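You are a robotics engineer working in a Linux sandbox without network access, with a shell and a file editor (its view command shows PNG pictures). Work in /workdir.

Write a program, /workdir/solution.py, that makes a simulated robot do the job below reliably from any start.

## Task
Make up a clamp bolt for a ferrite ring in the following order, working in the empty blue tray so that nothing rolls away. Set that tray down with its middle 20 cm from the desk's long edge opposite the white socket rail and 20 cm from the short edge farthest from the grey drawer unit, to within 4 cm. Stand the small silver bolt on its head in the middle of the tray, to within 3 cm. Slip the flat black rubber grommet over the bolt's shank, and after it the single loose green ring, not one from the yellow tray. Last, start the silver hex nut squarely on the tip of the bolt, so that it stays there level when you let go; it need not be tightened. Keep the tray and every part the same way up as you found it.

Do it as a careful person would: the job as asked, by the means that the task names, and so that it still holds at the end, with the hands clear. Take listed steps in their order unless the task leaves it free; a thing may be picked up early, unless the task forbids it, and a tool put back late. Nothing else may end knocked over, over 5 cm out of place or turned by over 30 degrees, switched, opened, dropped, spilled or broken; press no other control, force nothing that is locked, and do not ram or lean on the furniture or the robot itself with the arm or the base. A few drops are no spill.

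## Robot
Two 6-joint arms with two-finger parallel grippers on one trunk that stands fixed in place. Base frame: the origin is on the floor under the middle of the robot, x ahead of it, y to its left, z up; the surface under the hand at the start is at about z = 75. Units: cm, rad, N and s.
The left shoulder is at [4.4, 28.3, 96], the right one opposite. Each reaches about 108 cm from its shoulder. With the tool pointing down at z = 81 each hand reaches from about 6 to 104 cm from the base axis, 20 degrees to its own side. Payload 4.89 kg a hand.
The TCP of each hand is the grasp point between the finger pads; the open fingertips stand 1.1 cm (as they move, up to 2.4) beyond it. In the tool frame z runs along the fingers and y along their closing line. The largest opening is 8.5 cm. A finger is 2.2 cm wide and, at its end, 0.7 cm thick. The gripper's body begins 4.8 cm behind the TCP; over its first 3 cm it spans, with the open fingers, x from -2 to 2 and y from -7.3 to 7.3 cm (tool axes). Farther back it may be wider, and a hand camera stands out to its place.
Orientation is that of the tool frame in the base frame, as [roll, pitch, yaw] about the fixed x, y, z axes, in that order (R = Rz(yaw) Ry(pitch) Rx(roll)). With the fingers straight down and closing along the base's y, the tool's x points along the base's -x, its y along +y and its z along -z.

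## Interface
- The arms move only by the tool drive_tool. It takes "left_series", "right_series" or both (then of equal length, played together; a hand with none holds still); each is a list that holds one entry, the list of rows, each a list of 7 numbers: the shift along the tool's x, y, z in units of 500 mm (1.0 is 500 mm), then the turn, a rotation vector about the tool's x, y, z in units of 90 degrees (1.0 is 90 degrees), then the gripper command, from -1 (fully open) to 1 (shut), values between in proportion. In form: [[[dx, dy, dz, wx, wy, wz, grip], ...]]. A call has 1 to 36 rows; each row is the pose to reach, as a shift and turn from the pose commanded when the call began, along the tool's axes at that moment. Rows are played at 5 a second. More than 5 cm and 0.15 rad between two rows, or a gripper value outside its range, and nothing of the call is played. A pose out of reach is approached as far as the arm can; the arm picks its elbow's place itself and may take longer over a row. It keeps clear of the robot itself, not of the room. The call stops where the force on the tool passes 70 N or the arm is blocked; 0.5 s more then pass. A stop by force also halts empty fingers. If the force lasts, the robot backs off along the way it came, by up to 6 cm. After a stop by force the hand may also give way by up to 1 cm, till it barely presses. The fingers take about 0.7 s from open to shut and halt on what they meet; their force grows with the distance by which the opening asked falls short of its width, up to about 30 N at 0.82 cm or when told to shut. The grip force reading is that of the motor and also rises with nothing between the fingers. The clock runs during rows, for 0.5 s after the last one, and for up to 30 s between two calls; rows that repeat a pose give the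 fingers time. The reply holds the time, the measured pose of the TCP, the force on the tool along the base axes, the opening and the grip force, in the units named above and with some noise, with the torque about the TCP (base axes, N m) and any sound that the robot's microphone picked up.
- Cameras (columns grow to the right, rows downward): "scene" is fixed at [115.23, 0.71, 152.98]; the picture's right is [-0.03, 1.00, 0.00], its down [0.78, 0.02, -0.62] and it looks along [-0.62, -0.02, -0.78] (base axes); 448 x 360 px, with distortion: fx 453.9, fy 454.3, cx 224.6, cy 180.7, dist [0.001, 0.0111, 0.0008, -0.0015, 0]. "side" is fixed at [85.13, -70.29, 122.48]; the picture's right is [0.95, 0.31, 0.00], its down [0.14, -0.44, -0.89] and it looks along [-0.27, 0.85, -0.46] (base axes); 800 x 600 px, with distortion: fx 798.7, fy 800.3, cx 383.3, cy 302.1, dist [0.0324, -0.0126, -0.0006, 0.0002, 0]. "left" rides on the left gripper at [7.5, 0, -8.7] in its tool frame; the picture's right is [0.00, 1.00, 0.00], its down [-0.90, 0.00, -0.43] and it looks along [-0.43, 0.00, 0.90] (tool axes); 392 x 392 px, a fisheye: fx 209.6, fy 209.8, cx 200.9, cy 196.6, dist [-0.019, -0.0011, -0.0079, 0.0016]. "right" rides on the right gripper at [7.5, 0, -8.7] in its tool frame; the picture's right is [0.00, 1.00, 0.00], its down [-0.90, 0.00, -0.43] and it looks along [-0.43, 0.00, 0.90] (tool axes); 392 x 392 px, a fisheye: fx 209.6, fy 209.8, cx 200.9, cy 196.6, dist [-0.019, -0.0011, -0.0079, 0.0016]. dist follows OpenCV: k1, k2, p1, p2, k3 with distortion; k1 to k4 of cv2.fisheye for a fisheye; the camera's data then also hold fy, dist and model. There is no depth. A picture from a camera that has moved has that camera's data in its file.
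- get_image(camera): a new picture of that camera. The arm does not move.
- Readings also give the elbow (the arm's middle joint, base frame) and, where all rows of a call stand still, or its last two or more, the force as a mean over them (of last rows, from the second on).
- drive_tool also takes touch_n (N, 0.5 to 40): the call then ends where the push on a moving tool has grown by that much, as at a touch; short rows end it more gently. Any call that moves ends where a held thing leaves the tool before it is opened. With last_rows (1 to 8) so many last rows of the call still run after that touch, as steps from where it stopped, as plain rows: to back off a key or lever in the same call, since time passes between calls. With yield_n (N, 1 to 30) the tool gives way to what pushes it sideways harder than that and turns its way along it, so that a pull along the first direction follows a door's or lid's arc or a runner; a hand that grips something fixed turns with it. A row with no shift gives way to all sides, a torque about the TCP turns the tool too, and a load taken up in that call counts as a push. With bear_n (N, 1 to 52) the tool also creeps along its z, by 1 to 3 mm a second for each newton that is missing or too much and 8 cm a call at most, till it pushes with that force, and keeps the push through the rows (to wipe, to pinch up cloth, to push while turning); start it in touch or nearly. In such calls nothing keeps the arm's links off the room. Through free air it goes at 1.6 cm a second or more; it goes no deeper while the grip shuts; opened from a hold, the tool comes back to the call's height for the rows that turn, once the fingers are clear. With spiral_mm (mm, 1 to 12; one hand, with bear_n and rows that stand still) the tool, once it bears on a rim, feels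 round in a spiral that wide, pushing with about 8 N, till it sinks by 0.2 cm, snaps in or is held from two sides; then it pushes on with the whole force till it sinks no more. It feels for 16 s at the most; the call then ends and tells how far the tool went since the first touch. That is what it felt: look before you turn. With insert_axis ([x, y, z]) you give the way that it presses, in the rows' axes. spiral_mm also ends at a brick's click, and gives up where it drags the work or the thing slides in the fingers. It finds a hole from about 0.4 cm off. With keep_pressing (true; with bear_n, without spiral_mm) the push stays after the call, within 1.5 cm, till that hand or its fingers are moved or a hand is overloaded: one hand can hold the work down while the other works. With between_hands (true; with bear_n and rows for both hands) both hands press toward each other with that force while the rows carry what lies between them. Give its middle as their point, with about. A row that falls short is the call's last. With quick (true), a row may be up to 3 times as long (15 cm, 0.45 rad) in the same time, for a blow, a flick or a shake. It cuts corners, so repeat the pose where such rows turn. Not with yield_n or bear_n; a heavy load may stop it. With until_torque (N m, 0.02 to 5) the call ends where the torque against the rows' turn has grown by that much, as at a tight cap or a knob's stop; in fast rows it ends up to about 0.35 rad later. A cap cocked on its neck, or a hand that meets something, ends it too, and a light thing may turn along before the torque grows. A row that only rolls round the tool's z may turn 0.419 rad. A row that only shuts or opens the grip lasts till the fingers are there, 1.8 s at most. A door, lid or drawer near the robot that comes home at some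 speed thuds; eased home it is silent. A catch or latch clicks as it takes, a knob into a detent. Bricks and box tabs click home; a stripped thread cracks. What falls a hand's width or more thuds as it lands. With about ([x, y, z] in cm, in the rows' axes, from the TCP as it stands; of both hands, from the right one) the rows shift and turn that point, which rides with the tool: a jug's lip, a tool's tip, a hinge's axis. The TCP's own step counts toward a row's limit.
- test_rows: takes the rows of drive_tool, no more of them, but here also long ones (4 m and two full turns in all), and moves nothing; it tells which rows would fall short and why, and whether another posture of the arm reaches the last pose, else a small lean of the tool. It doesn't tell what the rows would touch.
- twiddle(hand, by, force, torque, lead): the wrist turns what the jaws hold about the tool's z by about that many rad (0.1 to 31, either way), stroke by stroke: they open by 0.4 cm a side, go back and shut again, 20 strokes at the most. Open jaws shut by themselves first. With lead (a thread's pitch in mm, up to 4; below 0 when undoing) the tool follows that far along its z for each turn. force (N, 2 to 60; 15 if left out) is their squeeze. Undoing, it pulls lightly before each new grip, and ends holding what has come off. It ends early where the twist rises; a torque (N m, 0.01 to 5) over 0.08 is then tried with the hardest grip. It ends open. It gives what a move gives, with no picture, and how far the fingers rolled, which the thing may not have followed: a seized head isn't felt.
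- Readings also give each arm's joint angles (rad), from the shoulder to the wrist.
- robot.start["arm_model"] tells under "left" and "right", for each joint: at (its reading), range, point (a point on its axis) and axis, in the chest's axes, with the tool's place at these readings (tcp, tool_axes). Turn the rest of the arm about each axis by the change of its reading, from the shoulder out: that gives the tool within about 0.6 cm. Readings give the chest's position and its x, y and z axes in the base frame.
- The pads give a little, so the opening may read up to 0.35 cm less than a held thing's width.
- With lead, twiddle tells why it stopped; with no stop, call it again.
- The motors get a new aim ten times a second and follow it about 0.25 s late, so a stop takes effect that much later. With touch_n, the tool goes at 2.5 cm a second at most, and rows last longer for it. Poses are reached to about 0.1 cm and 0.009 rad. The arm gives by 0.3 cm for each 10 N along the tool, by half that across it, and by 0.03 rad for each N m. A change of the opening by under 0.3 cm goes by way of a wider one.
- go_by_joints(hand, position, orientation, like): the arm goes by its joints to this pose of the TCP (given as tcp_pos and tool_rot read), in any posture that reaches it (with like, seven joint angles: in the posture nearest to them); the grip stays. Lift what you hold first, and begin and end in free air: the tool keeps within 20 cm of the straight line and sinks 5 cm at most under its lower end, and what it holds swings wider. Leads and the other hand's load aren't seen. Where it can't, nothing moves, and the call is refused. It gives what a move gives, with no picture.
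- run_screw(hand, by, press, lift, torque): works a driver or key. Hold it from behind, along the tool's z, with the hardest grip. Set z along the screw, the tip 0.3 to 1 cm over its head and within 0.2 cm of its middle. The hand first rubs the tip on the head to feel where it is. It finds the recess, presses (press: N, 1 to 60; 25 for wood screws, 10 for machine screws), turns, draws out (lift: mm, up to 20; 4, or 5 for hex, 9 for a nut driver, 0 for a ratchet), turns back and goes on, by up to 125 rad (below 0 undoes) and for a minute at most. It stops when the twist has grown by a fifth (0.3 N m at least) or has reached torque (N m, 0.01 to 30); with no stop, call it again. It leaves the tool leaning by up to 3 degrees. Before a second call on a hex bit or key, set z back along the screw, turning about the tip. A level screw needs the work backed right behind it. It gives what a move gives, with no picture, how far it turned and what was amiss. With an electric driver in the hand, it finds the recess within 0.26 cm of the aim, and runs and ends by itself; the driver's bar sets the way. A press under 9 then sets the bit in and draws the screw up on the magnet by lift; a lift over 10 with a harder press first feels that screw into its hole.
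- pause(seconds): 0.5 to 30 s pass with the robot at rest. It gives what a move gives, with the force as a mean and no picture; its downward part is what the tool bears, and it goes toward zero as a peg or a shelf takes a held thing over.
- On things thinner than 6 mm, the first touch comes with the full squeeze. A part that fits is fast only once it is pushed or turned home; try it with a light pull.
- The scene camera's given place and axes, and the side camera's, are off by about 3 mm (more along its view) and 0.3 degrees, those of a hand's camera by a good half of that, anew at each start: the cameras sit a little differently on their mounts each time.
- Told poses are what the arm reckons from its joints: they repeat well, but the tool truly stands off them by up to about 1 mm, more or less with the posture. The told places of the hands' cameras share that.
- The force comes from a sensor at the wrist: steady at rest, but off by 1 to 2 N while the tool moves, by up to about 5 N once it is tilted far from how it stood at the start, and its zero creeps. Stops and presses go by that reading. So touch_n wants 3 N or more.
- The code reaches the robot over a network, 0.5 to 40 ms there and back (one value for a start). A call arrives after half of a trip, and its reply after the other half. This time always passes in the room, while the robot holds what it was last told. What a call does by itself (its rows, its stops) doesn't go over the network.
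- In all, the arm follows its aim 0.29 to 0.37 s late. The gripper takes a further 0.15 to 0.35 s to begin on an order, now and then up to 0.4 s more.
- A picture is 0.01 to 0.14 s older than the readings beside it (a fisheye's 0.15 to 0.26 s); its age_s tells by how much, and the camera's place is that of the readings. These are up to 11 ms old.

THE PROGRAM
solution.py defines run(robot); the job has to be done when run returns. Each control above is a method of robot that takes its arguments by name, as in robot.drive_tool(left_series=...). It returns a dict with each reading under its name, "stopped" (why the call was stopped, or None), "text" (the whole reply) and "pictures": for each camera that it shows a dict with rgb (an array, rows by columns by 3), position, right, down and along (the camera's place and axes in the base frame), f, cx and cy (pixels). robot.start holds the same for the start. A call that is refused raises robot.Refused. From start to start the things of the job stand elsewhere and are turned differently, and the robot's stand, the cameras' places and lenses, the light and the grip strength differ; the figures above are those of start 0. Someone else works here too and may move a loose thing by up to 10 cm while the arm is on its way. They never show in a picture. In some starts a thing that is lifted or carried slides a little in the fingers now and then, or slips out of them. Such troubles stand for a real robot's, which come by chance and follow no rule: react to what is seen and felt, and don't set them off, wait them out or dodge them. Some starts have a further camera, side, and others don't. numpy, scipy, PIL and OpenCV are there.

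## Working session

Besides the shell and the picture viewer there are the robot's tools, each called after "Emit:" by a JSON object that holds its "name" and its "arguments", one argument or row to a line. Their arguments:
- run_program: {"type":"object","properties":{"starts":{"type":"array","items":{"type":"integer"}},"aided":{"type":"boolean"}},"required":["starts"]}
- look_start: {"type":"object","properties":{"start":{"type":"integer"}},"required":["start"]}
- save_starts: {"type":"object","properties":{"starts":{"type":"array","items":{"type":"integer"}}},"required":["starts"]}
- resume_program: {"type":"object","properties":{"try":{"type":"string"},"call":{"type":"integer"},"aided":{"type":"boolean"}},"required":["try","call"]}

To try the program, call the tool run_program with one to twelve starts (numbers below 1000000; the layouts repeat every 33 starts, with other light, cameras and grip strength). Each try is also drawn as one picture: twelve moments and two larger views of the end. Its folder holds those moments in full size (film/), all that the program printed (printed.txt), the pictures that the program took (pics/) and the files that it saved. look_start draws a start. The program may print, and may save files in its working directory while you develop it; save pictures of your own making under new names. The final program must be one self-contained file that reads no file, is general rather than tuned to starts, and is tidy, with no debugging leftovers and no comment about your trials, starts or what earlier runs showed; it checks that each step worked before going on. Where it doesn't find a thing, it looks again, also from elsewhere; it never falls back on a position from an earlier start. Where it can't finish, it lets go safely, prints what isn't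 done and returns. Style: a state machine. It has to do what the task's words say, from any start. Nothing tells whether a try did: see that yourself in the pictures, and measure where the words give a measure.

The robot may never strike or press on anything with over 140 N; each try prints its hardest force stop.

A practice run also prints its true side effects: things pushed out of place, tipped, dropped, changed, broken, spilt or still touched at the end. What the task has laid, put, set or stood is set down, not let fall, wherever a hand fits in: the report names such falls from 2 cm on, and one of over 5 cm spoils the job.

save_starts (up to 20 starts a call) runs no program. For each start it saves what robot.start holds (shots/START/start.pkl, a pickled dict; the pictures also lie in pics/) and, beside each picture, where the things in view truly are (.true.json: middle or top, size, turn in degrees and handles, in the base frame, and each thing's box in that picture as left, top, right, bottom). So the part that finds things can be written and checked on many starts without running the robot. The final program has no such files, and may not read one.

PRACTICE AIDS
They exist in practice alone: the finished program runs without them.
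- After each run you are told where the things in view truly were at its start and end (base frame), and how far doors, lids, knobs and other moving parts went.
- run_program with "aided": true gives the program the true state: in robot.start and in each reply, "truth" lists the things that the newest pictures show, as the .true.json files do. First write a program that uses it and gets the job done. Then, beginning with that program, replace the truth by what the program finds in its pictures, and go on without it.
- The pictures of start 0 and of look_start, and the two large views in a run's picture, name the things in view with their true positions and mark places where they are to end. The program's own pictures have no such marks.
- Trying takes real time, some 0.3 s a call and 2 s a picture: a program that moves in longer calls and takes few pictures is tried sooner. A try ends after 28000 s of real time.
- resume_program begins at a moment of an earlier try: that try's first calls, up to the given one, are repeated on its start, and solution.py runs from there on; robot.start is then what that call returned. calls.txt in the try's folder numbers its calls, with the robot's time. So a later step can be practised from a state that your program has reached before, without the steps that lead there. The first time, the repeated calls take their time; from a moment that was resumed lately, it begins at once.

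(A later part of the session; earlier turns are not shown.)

```bash
cd /workdir && sed -n 420,600p src/g_job.py; cat src/b_view.py src/c_spots.py
```

```text
        self.stack = [replace(part, xy=self.axis) for part in self.stack]
        self.leave()

    # States

    def find_desk(self):
        for xy in ((50, -8), (45, 5), (45, -22), (62, -5), (35, -8)):
            self.corner = find_corner(self.look_at(xy, 29, [0.15], [0.0]))
            if self.corner:
                return State.SURVEY
        raise Setback("the desk's corner is nowhere to be seen")

    def survey(self):
        self.scan()
        return State.SET_TRAY

    def set_tray(self):
        goal, (width, height, _) = self.corner.place(TRAY_GOAL), GRIPS["tray"]
        goal_view = self.look_at(goal, 24, [0.1])
        tray, view = self.locate_tray()
        obstacles = np.vstack([find_spots(without_tray(v, tray), self.on_desk)[1] for v in (goal_view, view)])
        obstacles = obstacles[np.any(np.abs(tray.local(obstacles)) > TRAY_HALF + 1.5, -1)]

        def grips():
            for tilt, side, along, flip, arm in product(TILTS, range(4), (0, -3, 3), (0, np.pi), self.arms):
                outward, wall = unit(side * np.pi / 2), side * np.pi / 2 + np.pi / 2
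                xy = tray.place(outward * (TRAY_HALF - TRAY_SKIN / 2) + along * unit(wall))
                grip = Grip(arm, tray.yaw + wall + flip, width, tilt)
                pose = grip.pose(xy, DESK_Z + height, width)
                cost = abs(tilt) + 0.15 * apart(xy, tray.xy) + 2 * max(1.2 - grip.room(xy, obstacles), 0) ** 2
                yield cost, arm, [pose, pose.shifted(z=6)], (arm, pose)

        arm, pose = self.easiest(grips())
        offset = (at(tray.xy, DESK_Z) - pose.pos) @ pose.axes

        def places():
            near = obstacles[np.linalg.norm(obstacles - goal, axis=1) < 15]
            for shift, turn in product([(0, 0)] + [r * unit(a) for r in (1.1, 2.2) for a in HEADINGS[::3]], HEADINGS):
                place = Frame(goal + shift, tray.yaw + turn)
                room = np.linalg.norm(np.maximum(np.abs(place.local(near)) - TRAY_HALF, 0), axis=1).min(initial=9)
                there = Pose.putting(offset, at(place.xy, DESK_Z), pose.heading + turn, pose.tilt)
                if room > 0.3:
                    cost = 0.2 * np.hypot(*shift) + 0.2 * max(3.5 - room, 0) ** 2
                    yield cost, arm, [there, there.shifted(z=6)], (place.xy, there.heading)

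        xy, heading = self.easiest(places())
        self.use(arm)
        arm.travel(pose.shifted(z=2.5), 2.2)
        if not tray_is_there(arm.look(), tray):
            raise Setback("the tray is no longer where it was")
        if arm.lower(pose.pos[2], 0.0) is not None:
            raise Setback("the fingers did not get down astride the tray's wall")
        if not arm.close(width):
            raise Setback("the fingers missed the tray's wall")
        self.hold = Hold("tray", offset)
        self.tray_leads = [(np.inf, xy), (200, (tray.xy + xy) / 2), (199, tray.xy)]
        self.carry(xy, heading, pose.tilt)
        self.lower_load(DESK_Z)
        self.leave()
        return State.INSPECT

    def stand_bolt(self):
        """Stand the bolt in the middle of the tray. A fallen one is laid there first, and then raised."""
        bolt, obstacles = self.locate("bolt", *["fallen bolt"][:self.tries[State.STAND_BOLT] - 1])
        raising = bolt.kind == "fallen bolt" and self.raising_grip(bolt)
        xy = self.pick(bolt, raising or self.any_grip(bolt, obstacles))
        if bolt.kind == "bolt":
            self.put_in_tray(MIDDLE)
        elif raising:
            self.hold = Hold("bolt", self.arm.in_hand(at(xy - unit(bolt.yaw), bolt.z + 0.5)))
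            self.put_in_tray(MIDDLE, tilt=RAISING_TILTS[1])
        else:
            laid = replace(bolt, xy=self.tray.xy, z=TRAY_FLOOR)
            self.put_in_tray(MIDDLE, [h for h in HEADINGS if all(
                self.raising_grip(replace(laid, yaw=h + self.hold.turn + error)) for error in (-0.2, 0.2))])
        return State.INSPECT

    def mount(self, kind):
        """Put a part onto the bolt. One that can't be centred where it lies is brought to a clear place first."""
        part, obstacles = self.locate(kind)
        grip = self.centring_grip(part, obstacles)
        if not grip or apart(part.xy, self.axis) < 3.4:
            self.pick(part, self.any_grip(part, obstacles))
            self.put_in_tray(ASIDE)
            return State.INSPECT
        if kind != "nut":
            self.centre_bolt()
        self.pick(part, grip)
        arm, offset, over_tip = self.arm, self.hold.offset, at(self.axis, TRAY_FLOOR + SEATS["nut"] + 0.35)
        pose = self.easiest((0, arm, [p], p) for p in (Pose.putting(offset, over_tip, heading) for heading in HEADINGS))
        self.carry(self.axis, pose.heading, 0.0)
        arm.settle(pose, offset)
        if not -0.25 < self.lower_load(TRAY_FLOOR + SEATS[kind]) < 0.8 * SHAPES[kind][0].top:
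            raise Setback(f"the {kind} did not come down onto its seat")
        self.leave()
        return State.INSPECT

    def take_off_nut(self):
        """Lift off a nut that doesn't sit squarely, for another try."""
        nut, arm = self.stack.pop(), self.fitter
        grips = (Grip(arm, heading, width) for heading, width in ways_to_grip(nut))
        grip = self.easiest((abs((nut.xy - self.axis) @ unit(g.heading + np.pi / 2)), arm, g.poses(nut), g) for g in grips)
        pose = grip.pose(nut.xy, nut.z + 0.08, grip.width)
        arm.travel(pose.shifted(z=1.0), grip.opening)
        if arm.lower(pose.pos[2], 0.0) is not None or not arm.close(grip.width):
            self.stack.append(nut)
            raise Setback("the fingers missed the nut")
        self.hold = Hold("nut", arm.in_hand(at(nut.xy, nut.z)) * [1, 0, 1])
        self.put_in_tray(ASIDE)
        return State.INSPECT

    def inspect(self):
        """See how far the job has come."""
        self.tray = None
        tray, view = self.locate_tray()
        if apart(self.corner.local(tray.xy), TRAY_GOAL) > 2.7:
            return State.SET_TRAY
        self.tray = tray
        self.fitter = self.fitter or min(self.arms, key=lambda arm: apart(arm.base[:2], tray.xy))
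        if not self.stack:
            return State.STAND_BOLT
        before, self.stack = self.stack, self.find_stack(view)
        count = len(self.stack)
        if count == 4:  # the nut hides the bolt, which is where it was last seen unless the ring has moved too
            nut, shift = self.stack[3], self.stack[2].xy - before[:3][-1].xy
            self.axis = before[0].xy + shift * (np.linalg.norm(shift) > 0.25)
            self.stack[0] = replace(before[0], xy=self.axis)
            return State.DONE if nut.match > 0.5 and apart(nut.xy, self.axis) < 0.2 else State.TAKE_OFF_NUT
        if count:  # the camera overrules the fingers only where the two clearly differ
            shift = self.stack[0].xy - self.axis
            self.axis = self.axis + shift * np.interp(np.linalg.norm(shift), [0.12, 0.2], [0.2, 1.0])
        if count == 1 and apart(self.axis, tray.xy) > 1.2:
            self.stack = []
            self.whereabouts["bolt"] = self.axis
        return BUILD[len(self.stack)]

    def let_go(self):
        """Set down whatever is held, clear of the stack, and take the hand away."""
        arm, hold = self.arm, self.hold
        self.misses.append(arm.pose)
        if hold and not arm.load:
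            self.whereabouts[hold.kind] = arm.tcp[:2]
        elif hold and self.stack and hold.kind in list(SEATS)[1:]:
            self.put_in_tray(ASIDE)
            return State.INSPECT
        elif hold:
            arm.lower(DESK_Z + 2.0)
        self.leave()
        return State.INSPECT if self.corner else State.FIND_DESK

    def finish(self, state):
        try:
            if self.arm.load:
                self.arm.lower(DESK_Z + 2.0)
                self.leave()
            self.arm.park()
        except Setback as setback:
            print(f"The hand could not be taken away: {setback}")
        if state is not State.DONE:
            print("Not done:", ", ".join(["tray", *SEATS][min(len(self.stack), 3) + 1 if self.tray else 0:]))


def run(robot):
    Job(robot).run()
def light(rgb):
    return (np.float32(rgb) / 255) ** 1.4


class View:
    """One picture of a hand camera, with the pose and the opening of that hand."""

    def __init__(self, picture, tcp, axes, opening, bias=(0.0, 0.0, 0.0)):
        self.rgb = np.ascontiguousarray(picture["rgb"], np.uint8)
        self.eye = np.array(picture["position"], float) - axes @ bias
        u, _, vt = np.linalg.svd(np.array([picture[k] for k in ("right", "down", "along")], float))
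        self.frame = u @ vt
        self.focal = np.array([picture["f"], picture.get("fy", picture["f"])])
        self.centre = np.array([picture["cx"], picture["cy"]])
        self.lens = np.append(np.array(picture.get("dist", np.zeros(4)))[3::-1], 1.0)
        self.tcp, self.axes, self.opening = tcp, axes, opening
        self.painted = np.zeros(self.rgb.shape[:2], np.uint8)

    def cover(self, points):
        return cv2.fillConvexPoly(np.zeros_like(self.painted), cv2.convexHull(np.int32(self.project(points).round())), 1)

    def without(self, points, spared=None):
        """This view with the thing that spans these points painted over, except where a part is in front of it."""
        view = copy(self)
        view.painted = cv2.dilate(self.cover(points), np.ones((5, 5), np.uint8))
        if spared:
            view.painted &= 1 - self.cover(spared.corners)
        surroundings = cv2.medianBlur(cv2.inpaint(self.rgb, view.painted, 3, cv2.INPAINT_TELEA), 61)
        view.rgb = np.where(view.painted[..., None], surroundings, self.rgb)
        return view

    def hues(self):
        """This view without its light and shade."""
        view = copy(self)
        view.rgb = np.uint8(np.clip(self.rgb - self.rgb.mean(-1, keepdims=True) + 128, 0, 255))
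        return view

    def palette(self, point):
        """Weights for colours that discount the hues in which the ground around a point varies, as wood does."""
        crop = cv2.getRectSubPix(self.rgb, (71, 71), tuple(self.project(point).tolist()))
        usual = grain = (light(crop) - light(cv2.medianBlur(crop, 51))).reshape(-1, 3)
        for _ in range(4):
            spread, hues = np.linalg.eigh(np.cov(usual.T) + 2e-5 * np.eye(3))
            usual = grain[((grain @ hues) ** 2 / spread).sum(1) < 9]
        return np.float32(hues * np.sqrt((spread[0] + 2e-4) / (spread + 2e-4))).T

    def project(self, points):
        q = (points - self.eye) @ self.frame.T
        r = np.hypot(q[..., 0], q[..., 1]) + 1e-9
        angle = np.minimum(np.arctan2(r, q[..., 2]), 1.5)
        return q[..., :2] * (angle * np.polyval(self.lens, angle**2) / r)[..., None] * self.focal + self.centre

    def rays(self, pixels):
        m = (pixels - self.centre) / self.focal
        r = np.hypot(m[..., 0], m[..., 1]) + 1e-9
        angle = r
        for _ in range(5):
            angle = r / np.polyval(self.lens, angle**2)
        return np.concatenate([m * (np.sin(angle) / r)[..., None], np.cos(angle)[..., None]], -1) @ self.frame

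    def ground(self, pixels, z):
        """Where the rays of these pixels meet the level z."""
        rays = self.rays(pixels)
        return self.eye[:2] + rays[..., :2] / rays[..., 2:] * (z - self.eye[2])

    def shows(self, points):
        """Whether these points are in the picture and not behind the gripper."""
        uv = self.project(points)
        size = np.array(self.rgb.shape[1::-1])
        inside = np.all((uv > 1) & (uv < size - 2), -1)
        inside &= np.linalg.norm(uv - self.centre, axis=-1) < 0.54 * size[0]
        eye, d = (self.eye - self.tcp) @ self.axes, (points - self.eye) @ self.axes
        per_x = d[..., 1:] / np.maximum(-d[..., :1], 1e-6)
        front, back, body = (eye[1:] + per_x * (eye[0] - x) for x in (FINGER_HALF, -FINGER_HALF, 2.0))
        past_tips = (front[..., 1] > fingertip(self.opening) + 0.5) | (d[..., 0] >= 0)
        between = (np.abs(back[..., 0]) < self.opening / 2) & (body[..., 1] > -3.3)
        return inside & (past_tips | between)

    def from_above(self, low, high, z, cell):
        """The level z between two corners, as an image indexed by [x, y]: (colours, seen, places)."""
        xy = np.stack(np.meshgrid(*(np.arange(a, b, cell) for a, b in zip(low, high)), indexing="ij"), -1)
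        uv = self.project(at(xy, z)).astype(np.float32)
        return cv2.remap(self.rgb, uv, None, cv2.INTER_LINEAR), self.shows(at(xy, z)), xy


def blur(image, sigma):
    return cv2.GaussianBlur(np.asarray(image, np.float32), (0, 0), sigma)


@dataclass(frozen=True)
class Spot:
    """Something small that stands out in one picture."""

    xy: np.ndarray
    colour: str  # None if it can't be told
    weight: float  # 1 for a clear spot with nothing around it


def find_spots(view, region):
    """The spots that a picture shows in a region, and all places there that are not plain ground."""
    cell, span = 0.15, 1.1 * (view.eye[2] - DESK_Z) + 4
    rgb, seen, xy = view.from_above(view.eye[:2] - span, view.eye[:2] + span, DESK_Z + 0.4, cell)
    seen &= region(xy)
    desk = seen & (np.linalg.norm(xy - view.eye[:2], axis=-1) < span)
    if desk.sum() < 2000:
        return [], np.zeros((0, 2))
    nearby = (blur(rgb * seen[..., None], 8) + 1e-3 * np.median(rgb[desk], 0)) / (blur(seen, 8)[..., None] + 1e-3)
    rgb[~seen] = nearby[~seen]
    colour, ground = blur(rgb, 0.8) + 20, np.float32(cv2.medianBlur(rgb, 31)) + 20
    contrast = np.log(colour / ground)
    usual = contrast[desk]
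    for _ in range(3):
        whiten = np.linalg.inv(np.linalg.cholesky(np.cov(usual.T) + 2e-5 * np.eye(3))).T
        usual = usual[((usual @ whiten) ** 2).sum(-1) < 12]
    odd = np.float32(((contrast @ whiten) ** 2).sum(-1) * seen)
    energy = np.sqrt(blur(odd, 0.25 / cell))
    r = np.hypot(*np.mgrid[-22:23, -22:23]) * cell
    collar = np.float32((r > 2.0) & (r < 3.3))
    seen = cv2.erode(np.uint8(seen), np.ones((7, 7), np.uint8)) > 0
    crowding = cv2.filter2D(np.float32(seen & (energy > 4)), -1, collar) / (cv2.filter2D(np.float32(seen), -1, collar) + 1)
    spots = []
    for i, j in np.argwhere((energy == cv2.dilate(energy, np.uint8(r < 2.0))) & (energy > 3.5) & desk & seen):
        near = np.linalg.norm(xy - xy[i, j], axis=-1) < 2.0
        share = np.maximum(odd[near] - 0.3 * energy[i, j] ** 2, 0)
        share /= share.sum()
        red, green, blue = tint = share @ colour[near]
        if green > 1.06 * max(red, blue):
            name = "green"
        elif tint.mean() < 0.62 * ground[i, j].mean():
            name = "black"
        else:
            name = "silver" if max(red / blue, blue / red) < 1.1 * ground[i, j, 0] / ground[i, j, 2] else "other"
        middle = np.round(share @ np.argwhere(near)).astype(int)
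        weight = min(energy[i, j] / 8, 1) * np.exp(-crowding[tuple(middle)] / 0.15)
        spots.append(Spot(share @ xy[near], name, float(weight)))
    return spots, xy[desk & seen & (energy > 6)]
```

```bash
cd /workdir && cat src/d_match.py src/e_big.py; cat dev/rec.py
```

```text
@dataclass(frozen=True)
class Part:
    kind: str
    xy: np.ndarray
    z: float = DESK_Z  # the level that it stands on
    yaw: float = 0.0  # where a corner of its hexagon points, or the tip of a fallen bolt
    match: float = 0.0  # the share of the picture's detail that its shape explains

    @property
    def corners(self):
        return np.vstack([prism.corners(self.yaw) for prism in SHAPES[self.kind]]) + at(self.xy, self.z)


class Patch:
    """The bit of a picture around some parts. It explains the pixels by the parts' faces,
    each of whatever colour suits best, so that only their outlines count and not the light."""

    FINE = 2

    def __init__(self, view, parts, margin=3):
        self.view = view
        corners = np.vstack([part.corners for part in parts])
        outline = view.project(corners)
        self.low = np.floor(outline.min(0)).astype(int) - margin - 2
        self.size = np.ceil(outline.max(0)).astype(int) + margin + 3 - self.low
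        steps = [low + (np.arange(n * self.FINE) + 0.5) / self.FINE - 0.5 for low, n in zip(self.low, self.size)]
        rays = view.rays(np.stack(np.meshgrid(*steps), -1))
        self.slopes = np.float32(rays[..., :2] / np.minimum(rays[..., 2:], -0.05))
        self.grain = 1.2 * apart(corners.mean(0), view.eye) / view.focal[0] / self.FINE
        hull = np.zeros(self.size[::-1], np.uint8)
        cv2.fillConvexPoly(hull, cv2.convexHull(np.int32(np.round(outline - self.low))), 1)
        self.grid = np.stack(np.meshgrid(*map(np.arange, self.size)), -1) + self.low
        self.mask = cv2.distanceTransform(1 - hull, cv2.DIST_L2, 3) <= margin - 0.5
        self.palette = view.palette(corners.mean(0))
        clear = self.mask & (cv2.remap(view.painted, np.float32(self.grid), None, cv2.INTER_NEAREST) == 0)
        if clear.sum() > self.mask.sum() / 2:
            self.mask = clear
        self.u, self.v = np.meshgrid(*(np.linspace(-1, 1, n, dtype=np.float32) for n in self.size))
        self.ground = [np.ones_like(self.u), self.u, self.v, self.u**2, self.v**2, self.u * self.v]

    def disc(self, part, radius):
        """The pixels within this radius of the middle of a part's top."""
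        return np.linalg.norm(self.view.ground(self.grid, part.corners[:, 2].max()) - part.xy, axis=-1) < radius

    def pixels(self, spread=0):
        """The colours under the mask, for each shift of it by up to spread pixels."""
        size = self.size + 2 * spread
        middle = self.low - spread + (size - 1) / 2
        crop = cv2.getRectSubPix(self.view.rgb, tuple(size.tolist()), tuple(middle.tolist()), patchType=cv2.CV_32F)
        return sliding_window_view(light(crop) @ self.palette.T, self.mask.shape, (0, 1))[..., self.mask]

    def faces(self, parts, softness):
        """How much of each pixel each face takes up, found by slicing the parts from the top down."""
        slices = []
        for i, part in enumerate(parts):
            for j, prism in enumerate(SHAPES[part.kind]):
                for z in np.linspace(prism.top, prism.foot, int((prism.top - prism.foot) / 0.18) + 2):
                    slices.append((z, (i, j), part, prism))
        covered, faces = np.zeros(self.slopes.shape[:2], np.float32), {}
        for z, key, part, prism in sorted(slices, key=lambda s: -s[0] - s[2].z):
            xy = self.slopes * np.float32(part.z + z - self.view.eye[2]) + np.float32(self.view.eye[:2] - part.xy)
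            radius, depth = np.hypot(xy[..., 0], xy[..., 1]), -prism.outside(xy, part.yaw)
            if prism.hole:
                depth = np.minimum(depth, radius - prism.hole)
            new = np.maximum(np.clip(depth / self.grain + 0.5, 0, 1) - covered, 0)
            covered += new
            bore = (radius < (prism.radius + prism.hole) / 2) & (prism.hole > 0)
            shares = {"top": new} if z == prism.top else {"wall": new * ~bore, "bore": new * bore}
            if z == prism.foot:
                shares["through"] = (1 - covered) * bore
            for name, share in shares.items():
                if prism.hole or name in ("top", "wall"):
                    faces[*key, name] = faces.get((*key, name), 0) + share
        faces["rest"] = 1 - covered
        size = tuple(self.size.tolist())
        return {k: cv2.resize(blur(f, softness * self.FINE), size, interpolation=cv2.INTER_AREA) for k, f in faces.items()}

    def basis(self, parts, softness=1.0):
        faces = self.faces(parts, softness)
        rest = faces.pop("rest")
        columns = [rest * g for g in self.ground]
        for (_, _, name), share in faces.items():
            columns += [share * g for g in self.ground[:{"top": 3, "wall": 2}.get(name, 1)]]
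        return np.stack([c[self.mask] for c in columns], 1).astype(float)

    @staticmethod
    def left_over(pixels, basis):
        gram = basis.T @ basis + 1e-3 * np.eye(basis.shape[1])
        return pixels - pixels @ basis @ np.linalg.solve(gram, basis.T)

    def unexplained(self, pixels, parts=(), softness=1.0):
        plain = np.stack([g[self.mask] for g in self.ground], 1).astype(float)
        noise = 3e-5 * (self.palette**2).sum() * self.mask.sum()
        return (self.left_over(pixels, self.basis(parts, softness) if parts else plain) ** 2).sum((-1, -2)) + noise

    def share_explained(self, pixels, parts, softness=1.0):
        return 1 - self.unexplained(pixels, parts, softness) / self.unexplained(pixels)


def search(view, parts, within):
    """Shift the parts together, by up to so many cm, and turn the first, to where they suit the picture best."""
    lead = parts[0]
    place, sides = at(lead.xy, lead.z + 0.4), SHAPES[lead.kind][0].sides
    spread = int(np.ceil(within * view.focal[0] / apart(place, view.eye)))
    yaws = lead.yaw + np.arange({0: 1, 4: 18, 6: 3}[sides]) * np.pi / 9
    trials = [[replace(lead, yaw=yaw), *parts[1:]] for yaw in yaws]
    patch = Patch(view, sum(trials, []))
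    pixels = patch.pixels(spread)
    detail = patch.unexplained(pixels)
    scores = np.array([1 - patch.unexplained(pixels, trial) / detail for trial in trials])
    weights = detail**0.3 if sides == 4 else 1.0  # or else a long part is matched to one end of itself
    k, dv, du = np.unravel_index((scores * weights).argmax(), scores.shape)
    shift = view.ground(view.project(place) + [du - spread, dv - spread], place[2]) - lead.xy
    return [replace(p, xy=p.xy + shift, match=float(scores[k, dv, du])) for p in trials[k]]


def refine(view, parts):
    """Fit place and turn to a fraction of a pixel: of the last part, and of those under it as one."""
    patch = Patch(view, parts)
    pixels = patch.pixels()[0, 0]

    def moved(q):
        steps = [q[1:4]] * (len(parts) - 1) + [q[-3:]]
        return [replace(p, xy=p.xy + d[:2], yaw=p.yaw + 2 * d[2]) for p, d in zip(parts, steps)]

    def miss(q):
        return np.append(patch.left_over(pixels, patch.basis(moved(q), 1 + 2 * q[0])), 0.02 * q)

    def slopes(q):
        here = miss(q)
        return np.stack([(miss(q + 0.004 * e) - here) / 0.004 for e in np.eye(len(q))], 1)

    limit = np.array([0.3] + [0.4] * 3 * len(parts[:2]))
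    q = least_squares(miss, 0 * limit, slopes, (-limit, limit), x_scale=0.05, xtol=3e-3, ftol=1e-3, max_nfev=12).x
    match = float(patch.share_explained(pixels, moved(q), 1 + 2 * q[0]))
    return [replace(p, match=match) for p in moved(q)]


def colours(view, part):
    """The colour of a part's top faces and that of its surroundings."""
    patch = Patch(view, [part], 4)
    patch.palette = np.eye(3)
    faces, pixels = patch.faces([part], 1.0), patch.pixels()[0, 0] ** (1 / 1.4)
    top = sum(share for key, share in faces.items() if key[-1] == "top")
    return [pixels @ w / (w.sum() + 1e-9) + 0.02 for w in (top[patch.mask] ** 4, faces["rest"][patch.mask] ** 4)]


def colour_suits(view, part):
    top, rest = colours(view, part)
    red, green, blue = top
    brassy, greenish = (green - blue) / (green + blue), green > 1.08 * max(red, blue)
    if part.kind == "ring":
        in_yellow_tray = rest[1] > max(0.8 * rest[0], 1.7 * rest[2])
        return greenish and not in_yellow_tray
    if part.kind == "grommet" and part.z > DESK_Z:
        return top.max() < min(0.7 * rest.max(), 2.0 * top.min()) and not greenish
    if part.kind == "grommet":
        return top.mean() < min(0.62 * rest.mean(), 0.5) and top.max() < 1.6 * top.min() and not greenish
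    if part.kind == "spacer":
        return brassy > 0.025 and green < 1.02 * red < 1.5 * green or top.min() > 0.97  # glare makes brass white
    if part.kind == "fallen bolt":  # it mirrors what is around it
        return not greenish
    return brassy < 0.07 and top.max() < 1.33 * top.min() and top.mean() > 0.55 * rest.mean()


def identify(view, xy, z, kinds):
    """The kind of part that a spot is likeliest to be. Only what has plain ground around it counts."""
    fits = []
    for kind in kinds:
        part, = search(view, [Part(kind, np.array(xy, float), z)], 1.0)
        if part.match > 0.3 and colour_suits(view, part):
            part, = refine(view, [part])
            wide = Patch(view, [part], 10 if z == DESK_Z else 6)
            fits.append(replace(part, match=float(wide.share_explained(wide.pixels()[0, 0], [part]))))
    best = max(fits, key=lambda p: p.match, default=None)
    return best if best and best.match > LEAST_MATCH[best.kind] else None


def gain(patch, parts, fewer):
    """How much of what the fewer parts leave unexplained is explained by these."""
    pixels = patch.pixels()[0, 0]
    return float(1 - patch.unexplained(pixels, parts) / patch.unexplained(pixels, fewer))


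def polish(part, score, steps):
    """Shift and turn a part by ever smaller steps to where it scores best."""
    for step in steps:
        part = max((replace(part, xy=part.xy + step * np.array(d)) for d in product((0, -1, 1), repeat=2)), key=score)
        if part.kind == "nut":
            part = max((replace(part, yaw=part.yaw + 2.6 * step * k) for k in (0, -1, 1, 2)), key=score)
    return part


def find_ring(view, ring, nut):
    """The ring near this place, or None. It is sought by its hue, and fitted by its outer edges."""
    hues = view.hues()
    ring, = search(hues, [ring], 1.2)
    red, green, blue = colours(hues, ring)[0]
    if ring.match < 0.5 or green < 1.03 * max(red, blue):
        return None
    patch = Patch(view, [ring], 6)
    for steps in ((0.2, 0.1), (0.1, 0.05, 0.025)):
        patch.mask = patch.disc(ring, 1.6) & ~patch.disc(ring, 0.85) & ~patch.disc(replace(nut, xy=ring.xy), 0.75)
        ring = polish(ring, lambda part: patch.share_explained(patch.pixels()[0, 0], [part]), steps)
    return ring


def find_tip(view, bolt, ring):
    """The bolt, by the end of it that shines in the ring's dark bore."""
    patch = Patch(view, [ring])
    patch.mask = patch.disc(ring, 0.66)
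    pixels = patch.pixels()[0, 0]

    def score(part):
        faces = patch.faces([part, ring], 1.0)
        tip, shank, rim = faces[0, 1, "top"], faces[0, 1, "wall"], faces[1, 0, "top"]
        columns = [patch.ground[0], tip, rim, *(shank * g for g in patch.ground[:4])]
        return -(patch.left_over(pixels, np.stack([c[patch.mask] for c in columns], 1).astype(float)) ** 2).sum()

    bolt = max((replace(bolt, xy=ring.xy + 0.1 * np.array(d)) for d in product(range(-3, 4), repeat=2)), key=score)
    return polish(bolt, score, (0.05, 0.025, 0.012))


def find_nut(view, stack, nut):
    """The nut wherever on top of the stack it suits best, with its gain as the match."""
    ring = stack[-1]
    nuts = [replace(nut, xy=ring.xy + 0.2 * np.array(d)) for d in product(range(-5, 6), repeat=2) if np.hypot(*d) < 5.2]
    patch = Patch(view, [*nuts, ring])

    def score(part):
        return patch.share_explained(patch.pixels()[0, 0], [*stack, part])

    patch.mask = patch.disc(ring, 1.0)
    nut = max(nuts, key=score)
    patch.mask |= patch.disc(nut, 0.72)
    nut = polish(nut, score, (0.1, 0.05, 0.025, 0.012))
    return replace(nut, match=gain(patch, [*stack, nut], stack))


def upper_stack(view, xy):
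    """The stack around a ring that a picture shows near a place. The nut's gain tells whether that is there."""
    bolt, grommet, ring, nut = (Part(kind, xy, TRAY_FLOOR + seat) for kind, seat in SEATS.items())
    ring = find_ring(view, ring, nut)
    if not ring:
        return []
    bolt = find_tip(view, bolt, ring)
    stack = [bolt, replace(grommet, xy=bolt.xy), ring]
    return [*stack, find_nut(view, stack, nut)]


def lower_stack(view, xy):
    """The bolt that a picture shows near a place, and the grommet, whose gain tells whether that is there."""
    parts = [Part(kind, xy, TRAY_FLOOR + SEATS[kind]) for kind in ("bolt", "grommet")]
    one, two = (refine(view, search(view, parts[:count], 1.2)) for count in (1, 2))
    grommet = replace(two[1], match=gain(Patch(view, one + two, 2), two, one))
    bolt = two[0] if grommet.match > LEAST_GAIN else one[0]
    return [bolt, grommet] if bolt.match > 0.6 else []


def read_stack(views, xy, within):
    """The parts that two opposite views show stacked near a place, and how far apart the views put them."""
    for read, verdict in ((upper_stack, np.mean), (lower_stack, min)):
        first, second = (read(view, xy) for view in views)
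        if first and second and apart(first[-2].xy, second[-2].xy) < within:
            stack = [replace(a, xy=(a.xy + b.xy) / 2, match=min(a.match, b.match)) for a, b in zip(first, second)]
            whole = verdict([first[-1].match, second[-1].match]) > LEAST_GAIN
            return stack if whole else stack[:-1], second[-2].xy - first[-2].xy
    return [], None


@dataclass(frozen=True)
class Frame:
    """A place and a turn on the desk: the desk's near corner, or the tray's middle."""

    xy: np.ndarray
    yaw: float

    def local(self, xy):
        return turned(xy - self.xy, -self.yaw)

    def place(self, local):
        return self.xy + turned(local, self.yaw)


def find_corner(view):
    """The desk's corner that points at the robot, with the desk in its first quadrant."""
    cell, edge = 0.4, 70
    rgb, seen, xy = view.from_above(view.eye[:2] - 50, view.eye[:2] + 50, DESK_Z, cell)
    red, green, _ = np.moveaxis(blur(rgb, 1.0) + 20, -1, 0)
    wood = np.where(seen, np.clip((red - green) / (red + green), -0.05, 0.15), np.nan).astype(np.float32)
    best = 0.0, None
    for yaw in np.radians(np.arange(-90, 0, 1.0)):
        grid = Frame(view.eye[:2], yaw).place(xy - view.eye[:2])
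        index = np.float32((grid - xy[0, 0]) / cell)
        upright = cv2.remap(wood, index[..., 1], index[..., 0], cv2.INTER_LINEAR, borderValue=np.nan)
        steps = [np.nan_to_num(np.roll(upright, -2, axis) - np.roll(upright, 2, axis)) for axis in (0, 1)]
        steps = np.tanh(np.array(steps) / 0.05)
        score = np.minimum(cv2.blur(steps[0], (edge, 3), anchor=(0, 1)), cv2.blur(steps[1], (3, edge), anchor=(1, 0)))
        if score.max() > best[0]:
            best = score.max(), Frame(grid.reshape(-1, 2)[score.argmax()], yaw)
    if best[0] < 0.45:
        return None
    local = best[1].local(xy)
    quadrants = [seen & np.all(np.abs(local - middle) < 6, -1) for middle in ((8, 8), (8, -8), (-8, 8), (-8, -8))]
    desk, *floor = [np.median(wood[q]) for q in quadrants if q.any()]
    return best[1] if len(floor) >= 2 and desk > max(floor) + 0.03 else None


def blue_footprint(view):
    """What looks blue both at the level of the tray's rim and at that of its foot: (blue, seen, places)."""
    blue = seen = True
    for z in (DESK_Z, DESK_Z + TRAY_HEIGHT):
        rgb, shown, xy = view.from_above(view.eye[:2] - 32, view.eye[:2] + 32, z, 0.1)
        red, green, b = np.moveaxis(np.float32(rgb) + 8, -1, 0)
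        blue, seen = blue & shown & (b > 1.25 * red) & (b > 1.1 * green), seen & shown
    return blue, seen, xy


def tray_is_there(view, tray):
    blue, seen, xy = blue_footprint(view)
    beyond = (np.abs(tray.local(xy)) - TRAY_HALF).max(-1)
    inside, outside = seen & (beyond < -0.7), seen & (beyond > 0.7) & (beyond < 2.5)
    return (inside & ~blue).sum() <= 0.25 * inside.sum() and (outside & blue).sum() <= 0.1 * outside.sum()


def blue_patches(view):
    """Broad blue things as (area, Frame, size), the largest first."""
    blue, _, xy = blue_footprint(view)
    disc = cv2.getStructuringElement(cv2.MORPH_ELLIPSE, (21, 21))
    blue = cv2.morphologyEx(np.uint8(blue), cv2.MORPH_CLOSE, np.ones((5, 5), np.uint8))
    blue, patches = cv2.morphologyEx(blue, cv2.MORPH_OPEN, disc), []
    for outline in cv2.findContours(blue, cv2.RETR_EXTERNAL, cv2.CHAIN_APPROX_NONE)[0]:
        middle, size, angle = cv2.minAreaRect(np.float32(xy[outline[:, 0, 1], outline[:, 0, 0]]))
        frame = Frame(np.array(middle), np.radians(angle + 90 * (size[0] < size[1])))
        patches.append((cv2.contourArea(outline) / 100, frame, np.sort(size)[::-1]))
    return sorted(patches, key=lambda p: -p[0])


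def find_tray(view):
    for area, frame, size in blue_patches(view):
        if np.all(np.abs(size - 2 * TRAY_HALF) < 0.8) and area > 0.8 * size.prod():
            return frame
    return None




# ---------------- dev recorder ----------------
import pickle as _pk, sys as _sys, time as _time, traceback as _tb
_LOG = []; _T = {}; _ST = {"t": 0.0, "calls": 0}
_NM = {'M6 bolt': 'bolt', 'rubber grommet': 'grommet', 'green ferrite ring': 'ring', 'M6 nut': 'nut', 'brass spacer': 'spacer', 'blue board tray': 'tray'}
def _upd(rep):
    for t in rep.get('truth') or []:
        if t['name'] in _NM and 'centre' in t: _T[_NM[t['name']]] = t
def _tr():
    return ' '.join(f"{k[0]}({t['centre'][0]},{t['centre'][1]},{t['centre'][2]}{'' if not t.get('tilt') else ',T%d' % t['tilt']})" for k, t in sorted(_T.items()) if k != 'spacer')
class _Robot:
    def __init__(s, r): s.r = r; s.start = r.start; s.Refused = r.Refused; _upd(r.start)
    def get_image(s, **k):
        _ST['calls'] += 1; rep = s.r.get_image(**k); _upd(rep); _ST['pic'] = rep['pictures'][k['camera']]; return rep
    def drive_tool(s, **k):
        _ST['calls'] += 1; rep = s.r.drive_tool(**k); _upd(rep); _ST['t'] = rep['time']; _ST['rep'] = rep
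        j = _ST.get('job')
        if j and j.hold and j.hold.kind in _T and any(_NM.get(t['name']) == j.hold.kind for t in rep.get('truth') or []):
            n = j.arm.name; R = Rotation.from_euler('xyz', rep[n + '_tool_rot']).as_matrix(); t = _T[j.hold.kind]
            o = (np.array(t['centre']) - rep[n + '_tcp_pos']) @ R
            if _ST.get('hold') is not j.hold: _ST['hold'] = j.hold; _ST['o'] = o
            if np.linalg.norm(o - _ST['o']) > (0.24 if j.hold.kind != 'tray' else .6): _say('SLIDE', j.hold.kind, (o - _ST['o']).round(2), 'tilt', t['tilt'], 'w', rep[n + '_width']); _print('SLIDE', _OUT[-1]); _ST['o'] = o
        if rep['stopped'] and 'changed by as much' not in rep['stopped']: _say('STOP', rep['stopped'], rep['text'][-300:].replace('\n', ' '))
        return rep
    def __getattr__(s, n): return getattr(s.r, n)
def _say(*a): _OUT.append(f"[{_ST['calls']} {_ST['t']:.0f}s] " + ' '.join(str(x) for x in a))
_OUT = []
_look = Arm.look
def _look2(self):
    v = _look(self); f = _sys._getframe(1); names = []
    while f and len(names) < 3:
        if not f.f_code.co_name.startswith(('_', '<', 'run')): names.append(f.f_code.co_name)
        f = f.f_back
    _LOG.append(dict(tag='/'.join(names[::-1]), cam=self.name, pic=_ST['pic'], T=dict(_T), call=_ST['calls'], fits=[], arm=dict(pos=self.tcp, axes=self.axes, width=self.opening, bias=self.bias.copy())))
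    return v
Arm.look = _look2
_refine = refine
def refine(view, parts, *a, **k):
    out = _refine(view, parts, *a, **k)
    _LOG[-1]['fits'].append([dict(vars(p)) for p in out])
    _say(f"  #{len(_LOG)-1} {_LOG[-1]['tag']}", ' '.join(f"{p.kind}({p.xy[0]:.2f},{p.xy[1]:.2f})" for p in out), f"m{out[0].match:.2f}")
    return out
def _wrap(cls, name, fmt):
    f = getattr(cls, name)
    def g(self, *a, **k):
        r = f(self, *a, **k); _say(name, fmt(self, a, r)); return r
    g.__code__ = g.__code__.replace(co_name='_' + name); setattr(cls, name, g)
_wrap(Arm, 'lower', lambda s, a, r: f"{s.name} {None if r is None else round(r, 2)} at {s.tcp.round(2)} F{_ST['rep'][s.name + '_contact_force']} h{s.pose.heading:.2f} t{s.pose.tilt:.2f}")
_mv = Arm.move
def _move(self, goal, *a):
    was = self.pose
    try: return _mv(self, goal, *a)
    except Setback as x:
        if 'get there' in str(x): _say('MOVEFAIL', self.name, was, goal, self.strain(goal), self.tcp, _ST['rep']['text'][:900].replace('\n', ' '))
        raise
Arm.move = _move
_wrap(Arm, 'close', lambda s, a, r: f"{r} w{s.opening} gf{_ST['rep'][s.name + '_gripper_force']}")
for _n in ('find_desk', 'survey', 'set_tray', 'stand_bolt', 'mount', 'take_off_nut', 'inspect', 'let_go'):
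    _wrap(Job, _n, lambda s, a, r: f"{a} -> {r.name} {_tr()}")
_rs = read_stack
def read_stack(views, xy, w):
    r = _rs(views, xy, w); j = _ST['job']
    _LOG[-1]['fits'].append([dict(vars(p)) for p in r[0]]); _LOG[-1]['pair'] = True
    _say('read_stack', ' '.join(f'{p.kind[0]}{(p.xy - j.axis).round(2)}m{p.match:.2f}' for p in r[0]), 'par', None if r[1] is None else r[1].round(2), 'axis', j.axis.round(2), 'bias', j.fitter.bias.round(2))
    return r
_wrap(Job, 'pick', lambda s, a, r: f"{a[0].kind} {a[1].arm.name} h{a[1].heading:.2f} t{a[1].tilt:.2f} al{a[1].along} turns{len(a[1].turns)} -> {r.round(2)} {_tr()}")
_wrap(Job, 'scan', lambda s, a, r: f"{a}")
_wrap(Job, 'locate', lambda s, a, r: f"{a} {r[0].kind} {r[0].xy.round(2)} m{r[0].match:.2f}")
_fn = find_nut
def find_nut(*a):
    r = _fn(*a); _say('  nut gain', round(r.match, 2), (r.xy - _ST['job'].axis).round(2)); return r
_ji = Job.__init__
def _jinit(self, r): _ji(self, r); _ST['job'] = self
Job.__init__ = _jinit
_print = print
def print(*a):
    _say('PRINT', *a)
    if not str(a[0]).startswith('held'): _print(f"[{_ST['calls']}]", *a)
_run = run
def run(robot):
    t = _time.process_time()
    try: _run(_Robot(robot))
    except Exception: _print(_tb.format_exc()[-1500:])
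    finally:
        _pk.dump(_LOG, open('log.pkl', 'wb')); open('trace.txt', 'w').write('\n'.join(_OUT) + '\n')
        _print(_tr(), 'calls', _ST['calls'], 'pics', len(_LOG), 'cpu', round(_time.process_time() - t))
```

```bash
cd /workdir && ls shots | head -50; cat shots/0/pics/000_scene.true.json 2>/dev/null | head -c 6000; ls shots/0 shots/0/pics
```

```text
0
1
10
11
12
13
14
15
16
17
18
19
2
20
21
22
23
24
25
26
27
28
29
3
30
31
32
4
5
6
7
8
9
{"time_s": 0.0, "things": [{"name": "blue board tray", "centre": [76.2, 15.3, 76.1], "size": [15.0, 11.0, 2.2], "yaw": -121.0, "tilt": 0, "foot_top_z": [75.0, 77.2], "box": [259, 235, 359, 326]}, {"name": "desk top", "top": [120.2, 21.2, 75.0], "size": [154.0, 76.0], "yaw": -135.0}, {"name": "M6 bolt", "centre": [85.6, 3.4, 76.0], "size": [1.1, 1.0, 2.0], "yaw": 61.0, "tilt": 0, "foot_top_z": [75.0, 77.0], "box": [241, 323, 247, 331]}, {"name": "blue board tray", "top": [76.2, 15.3, 75.2], "size": [14.0, 10.0], "yaw": -121.0}, {"name": "rubber grommet", "centre": [68.4, 4.8, 75.2], "size": [1.6, 1.6, 0.5], "yaw": -36.0, "tilt": 0, "foot_top_z": [75.0, 75.5], "box": [247, 239, 255, 247]}, {"name": "green ferrite ring", "centre": [82.4, -0.3, 75.5], "size": [2.3, 2.3, 1.0], "yaw": -39.0, "tilt": 0, "foot_top_z": [75.0, 76.0], "box": [216, 302, 230, 318]}, {"name": "M6 nut", "centre": [84.6, -18.5, 75.2], "size": [1.1, 1.0, 0.5], "yaw": 61.0, "tilt": 0, "foot_top_z": [75.0, 75.5], "box": [117, 317, 123, 324]}, {"name": "green plug", "centre": [83.6, -35.4, 75.3], "size": [0.8, 0.6, 1.1], "yaw": -98.0, "tilt": 90, "foot_top_z": [75.0, 75.6], "box": [21, 308, 29, 316]}, {"name": "brass spacer", "centre": [84.8, -8.6, 75.5], "size": [0.9, 0.8, 1.0], "yaw": -135.0, "tilt": 0, "foot_top_z": [75.0, 76.0], "box": [173, 318, 178, 325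]}, {"name": "transformer wire", "centre": [85.6, -39.5, 75.3], "corners": [[85.0, -43.5, 75.9], [84.8, -35.9, 75.2], [84.0, -35.6, 75.3], [84.6, -43.9, 75.9]], "top_z": 75.9, "box": [-3, 315, 24, 328]}, {"name": "transformer wire", "centre": [85.9, -39.5, 75.3], "corners": [[85.6, -43.3, 75.8], [85.3, -35.9, 75.1], [84.0, -35.3, 75.3], [84.7, -44.1, 75.9]], "top_z": 75.9, "box": [-3, 315, 26, 330]}, {"name": "driver dust cap", "centre": [88.3, -37.3, 75.8], "size": [0.9, 0.9, 1.1], "yaw": -43.0, "tilt": 90, "foot_top_z": [75.4, 76.3], "box": [1, 334, 9, 341]}, {"name": "gate transformer board", "centre": [83.8, -44.4, 76.4], "size": [4.2, 4.1, 2.8], "yaw": 40.0, "tilt": 0, "foot_top_z": [75.0, 77.8]}, {"name": "driver board", "centre": [90.8, -35.0, 76.0], "size": [4.9, 4.8, 2.1], "yaw": 47.0, "tilt": 0, "foot_top_z": [75.0, 77.1], "box": [-3, 334, 35, 363]}, {"name": "power bridge board", "centre": [95.4, -40.6, 77.8], "size": [14.0, 5.9, 5.6], "yaw": 45.0, "tilt": 0, "foot_top_z": [75.0, 80.6]}]}shots/0:
pics
start.pkl

shots/0/pics:
000_left.json
000_left.png
000_left.true.json
000_right.json
000_right.png
000_right.true.json
000_scene.json
000_scene.png
000_scene.true.json
000_side.json
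000_side.png
000_side.true.json
```

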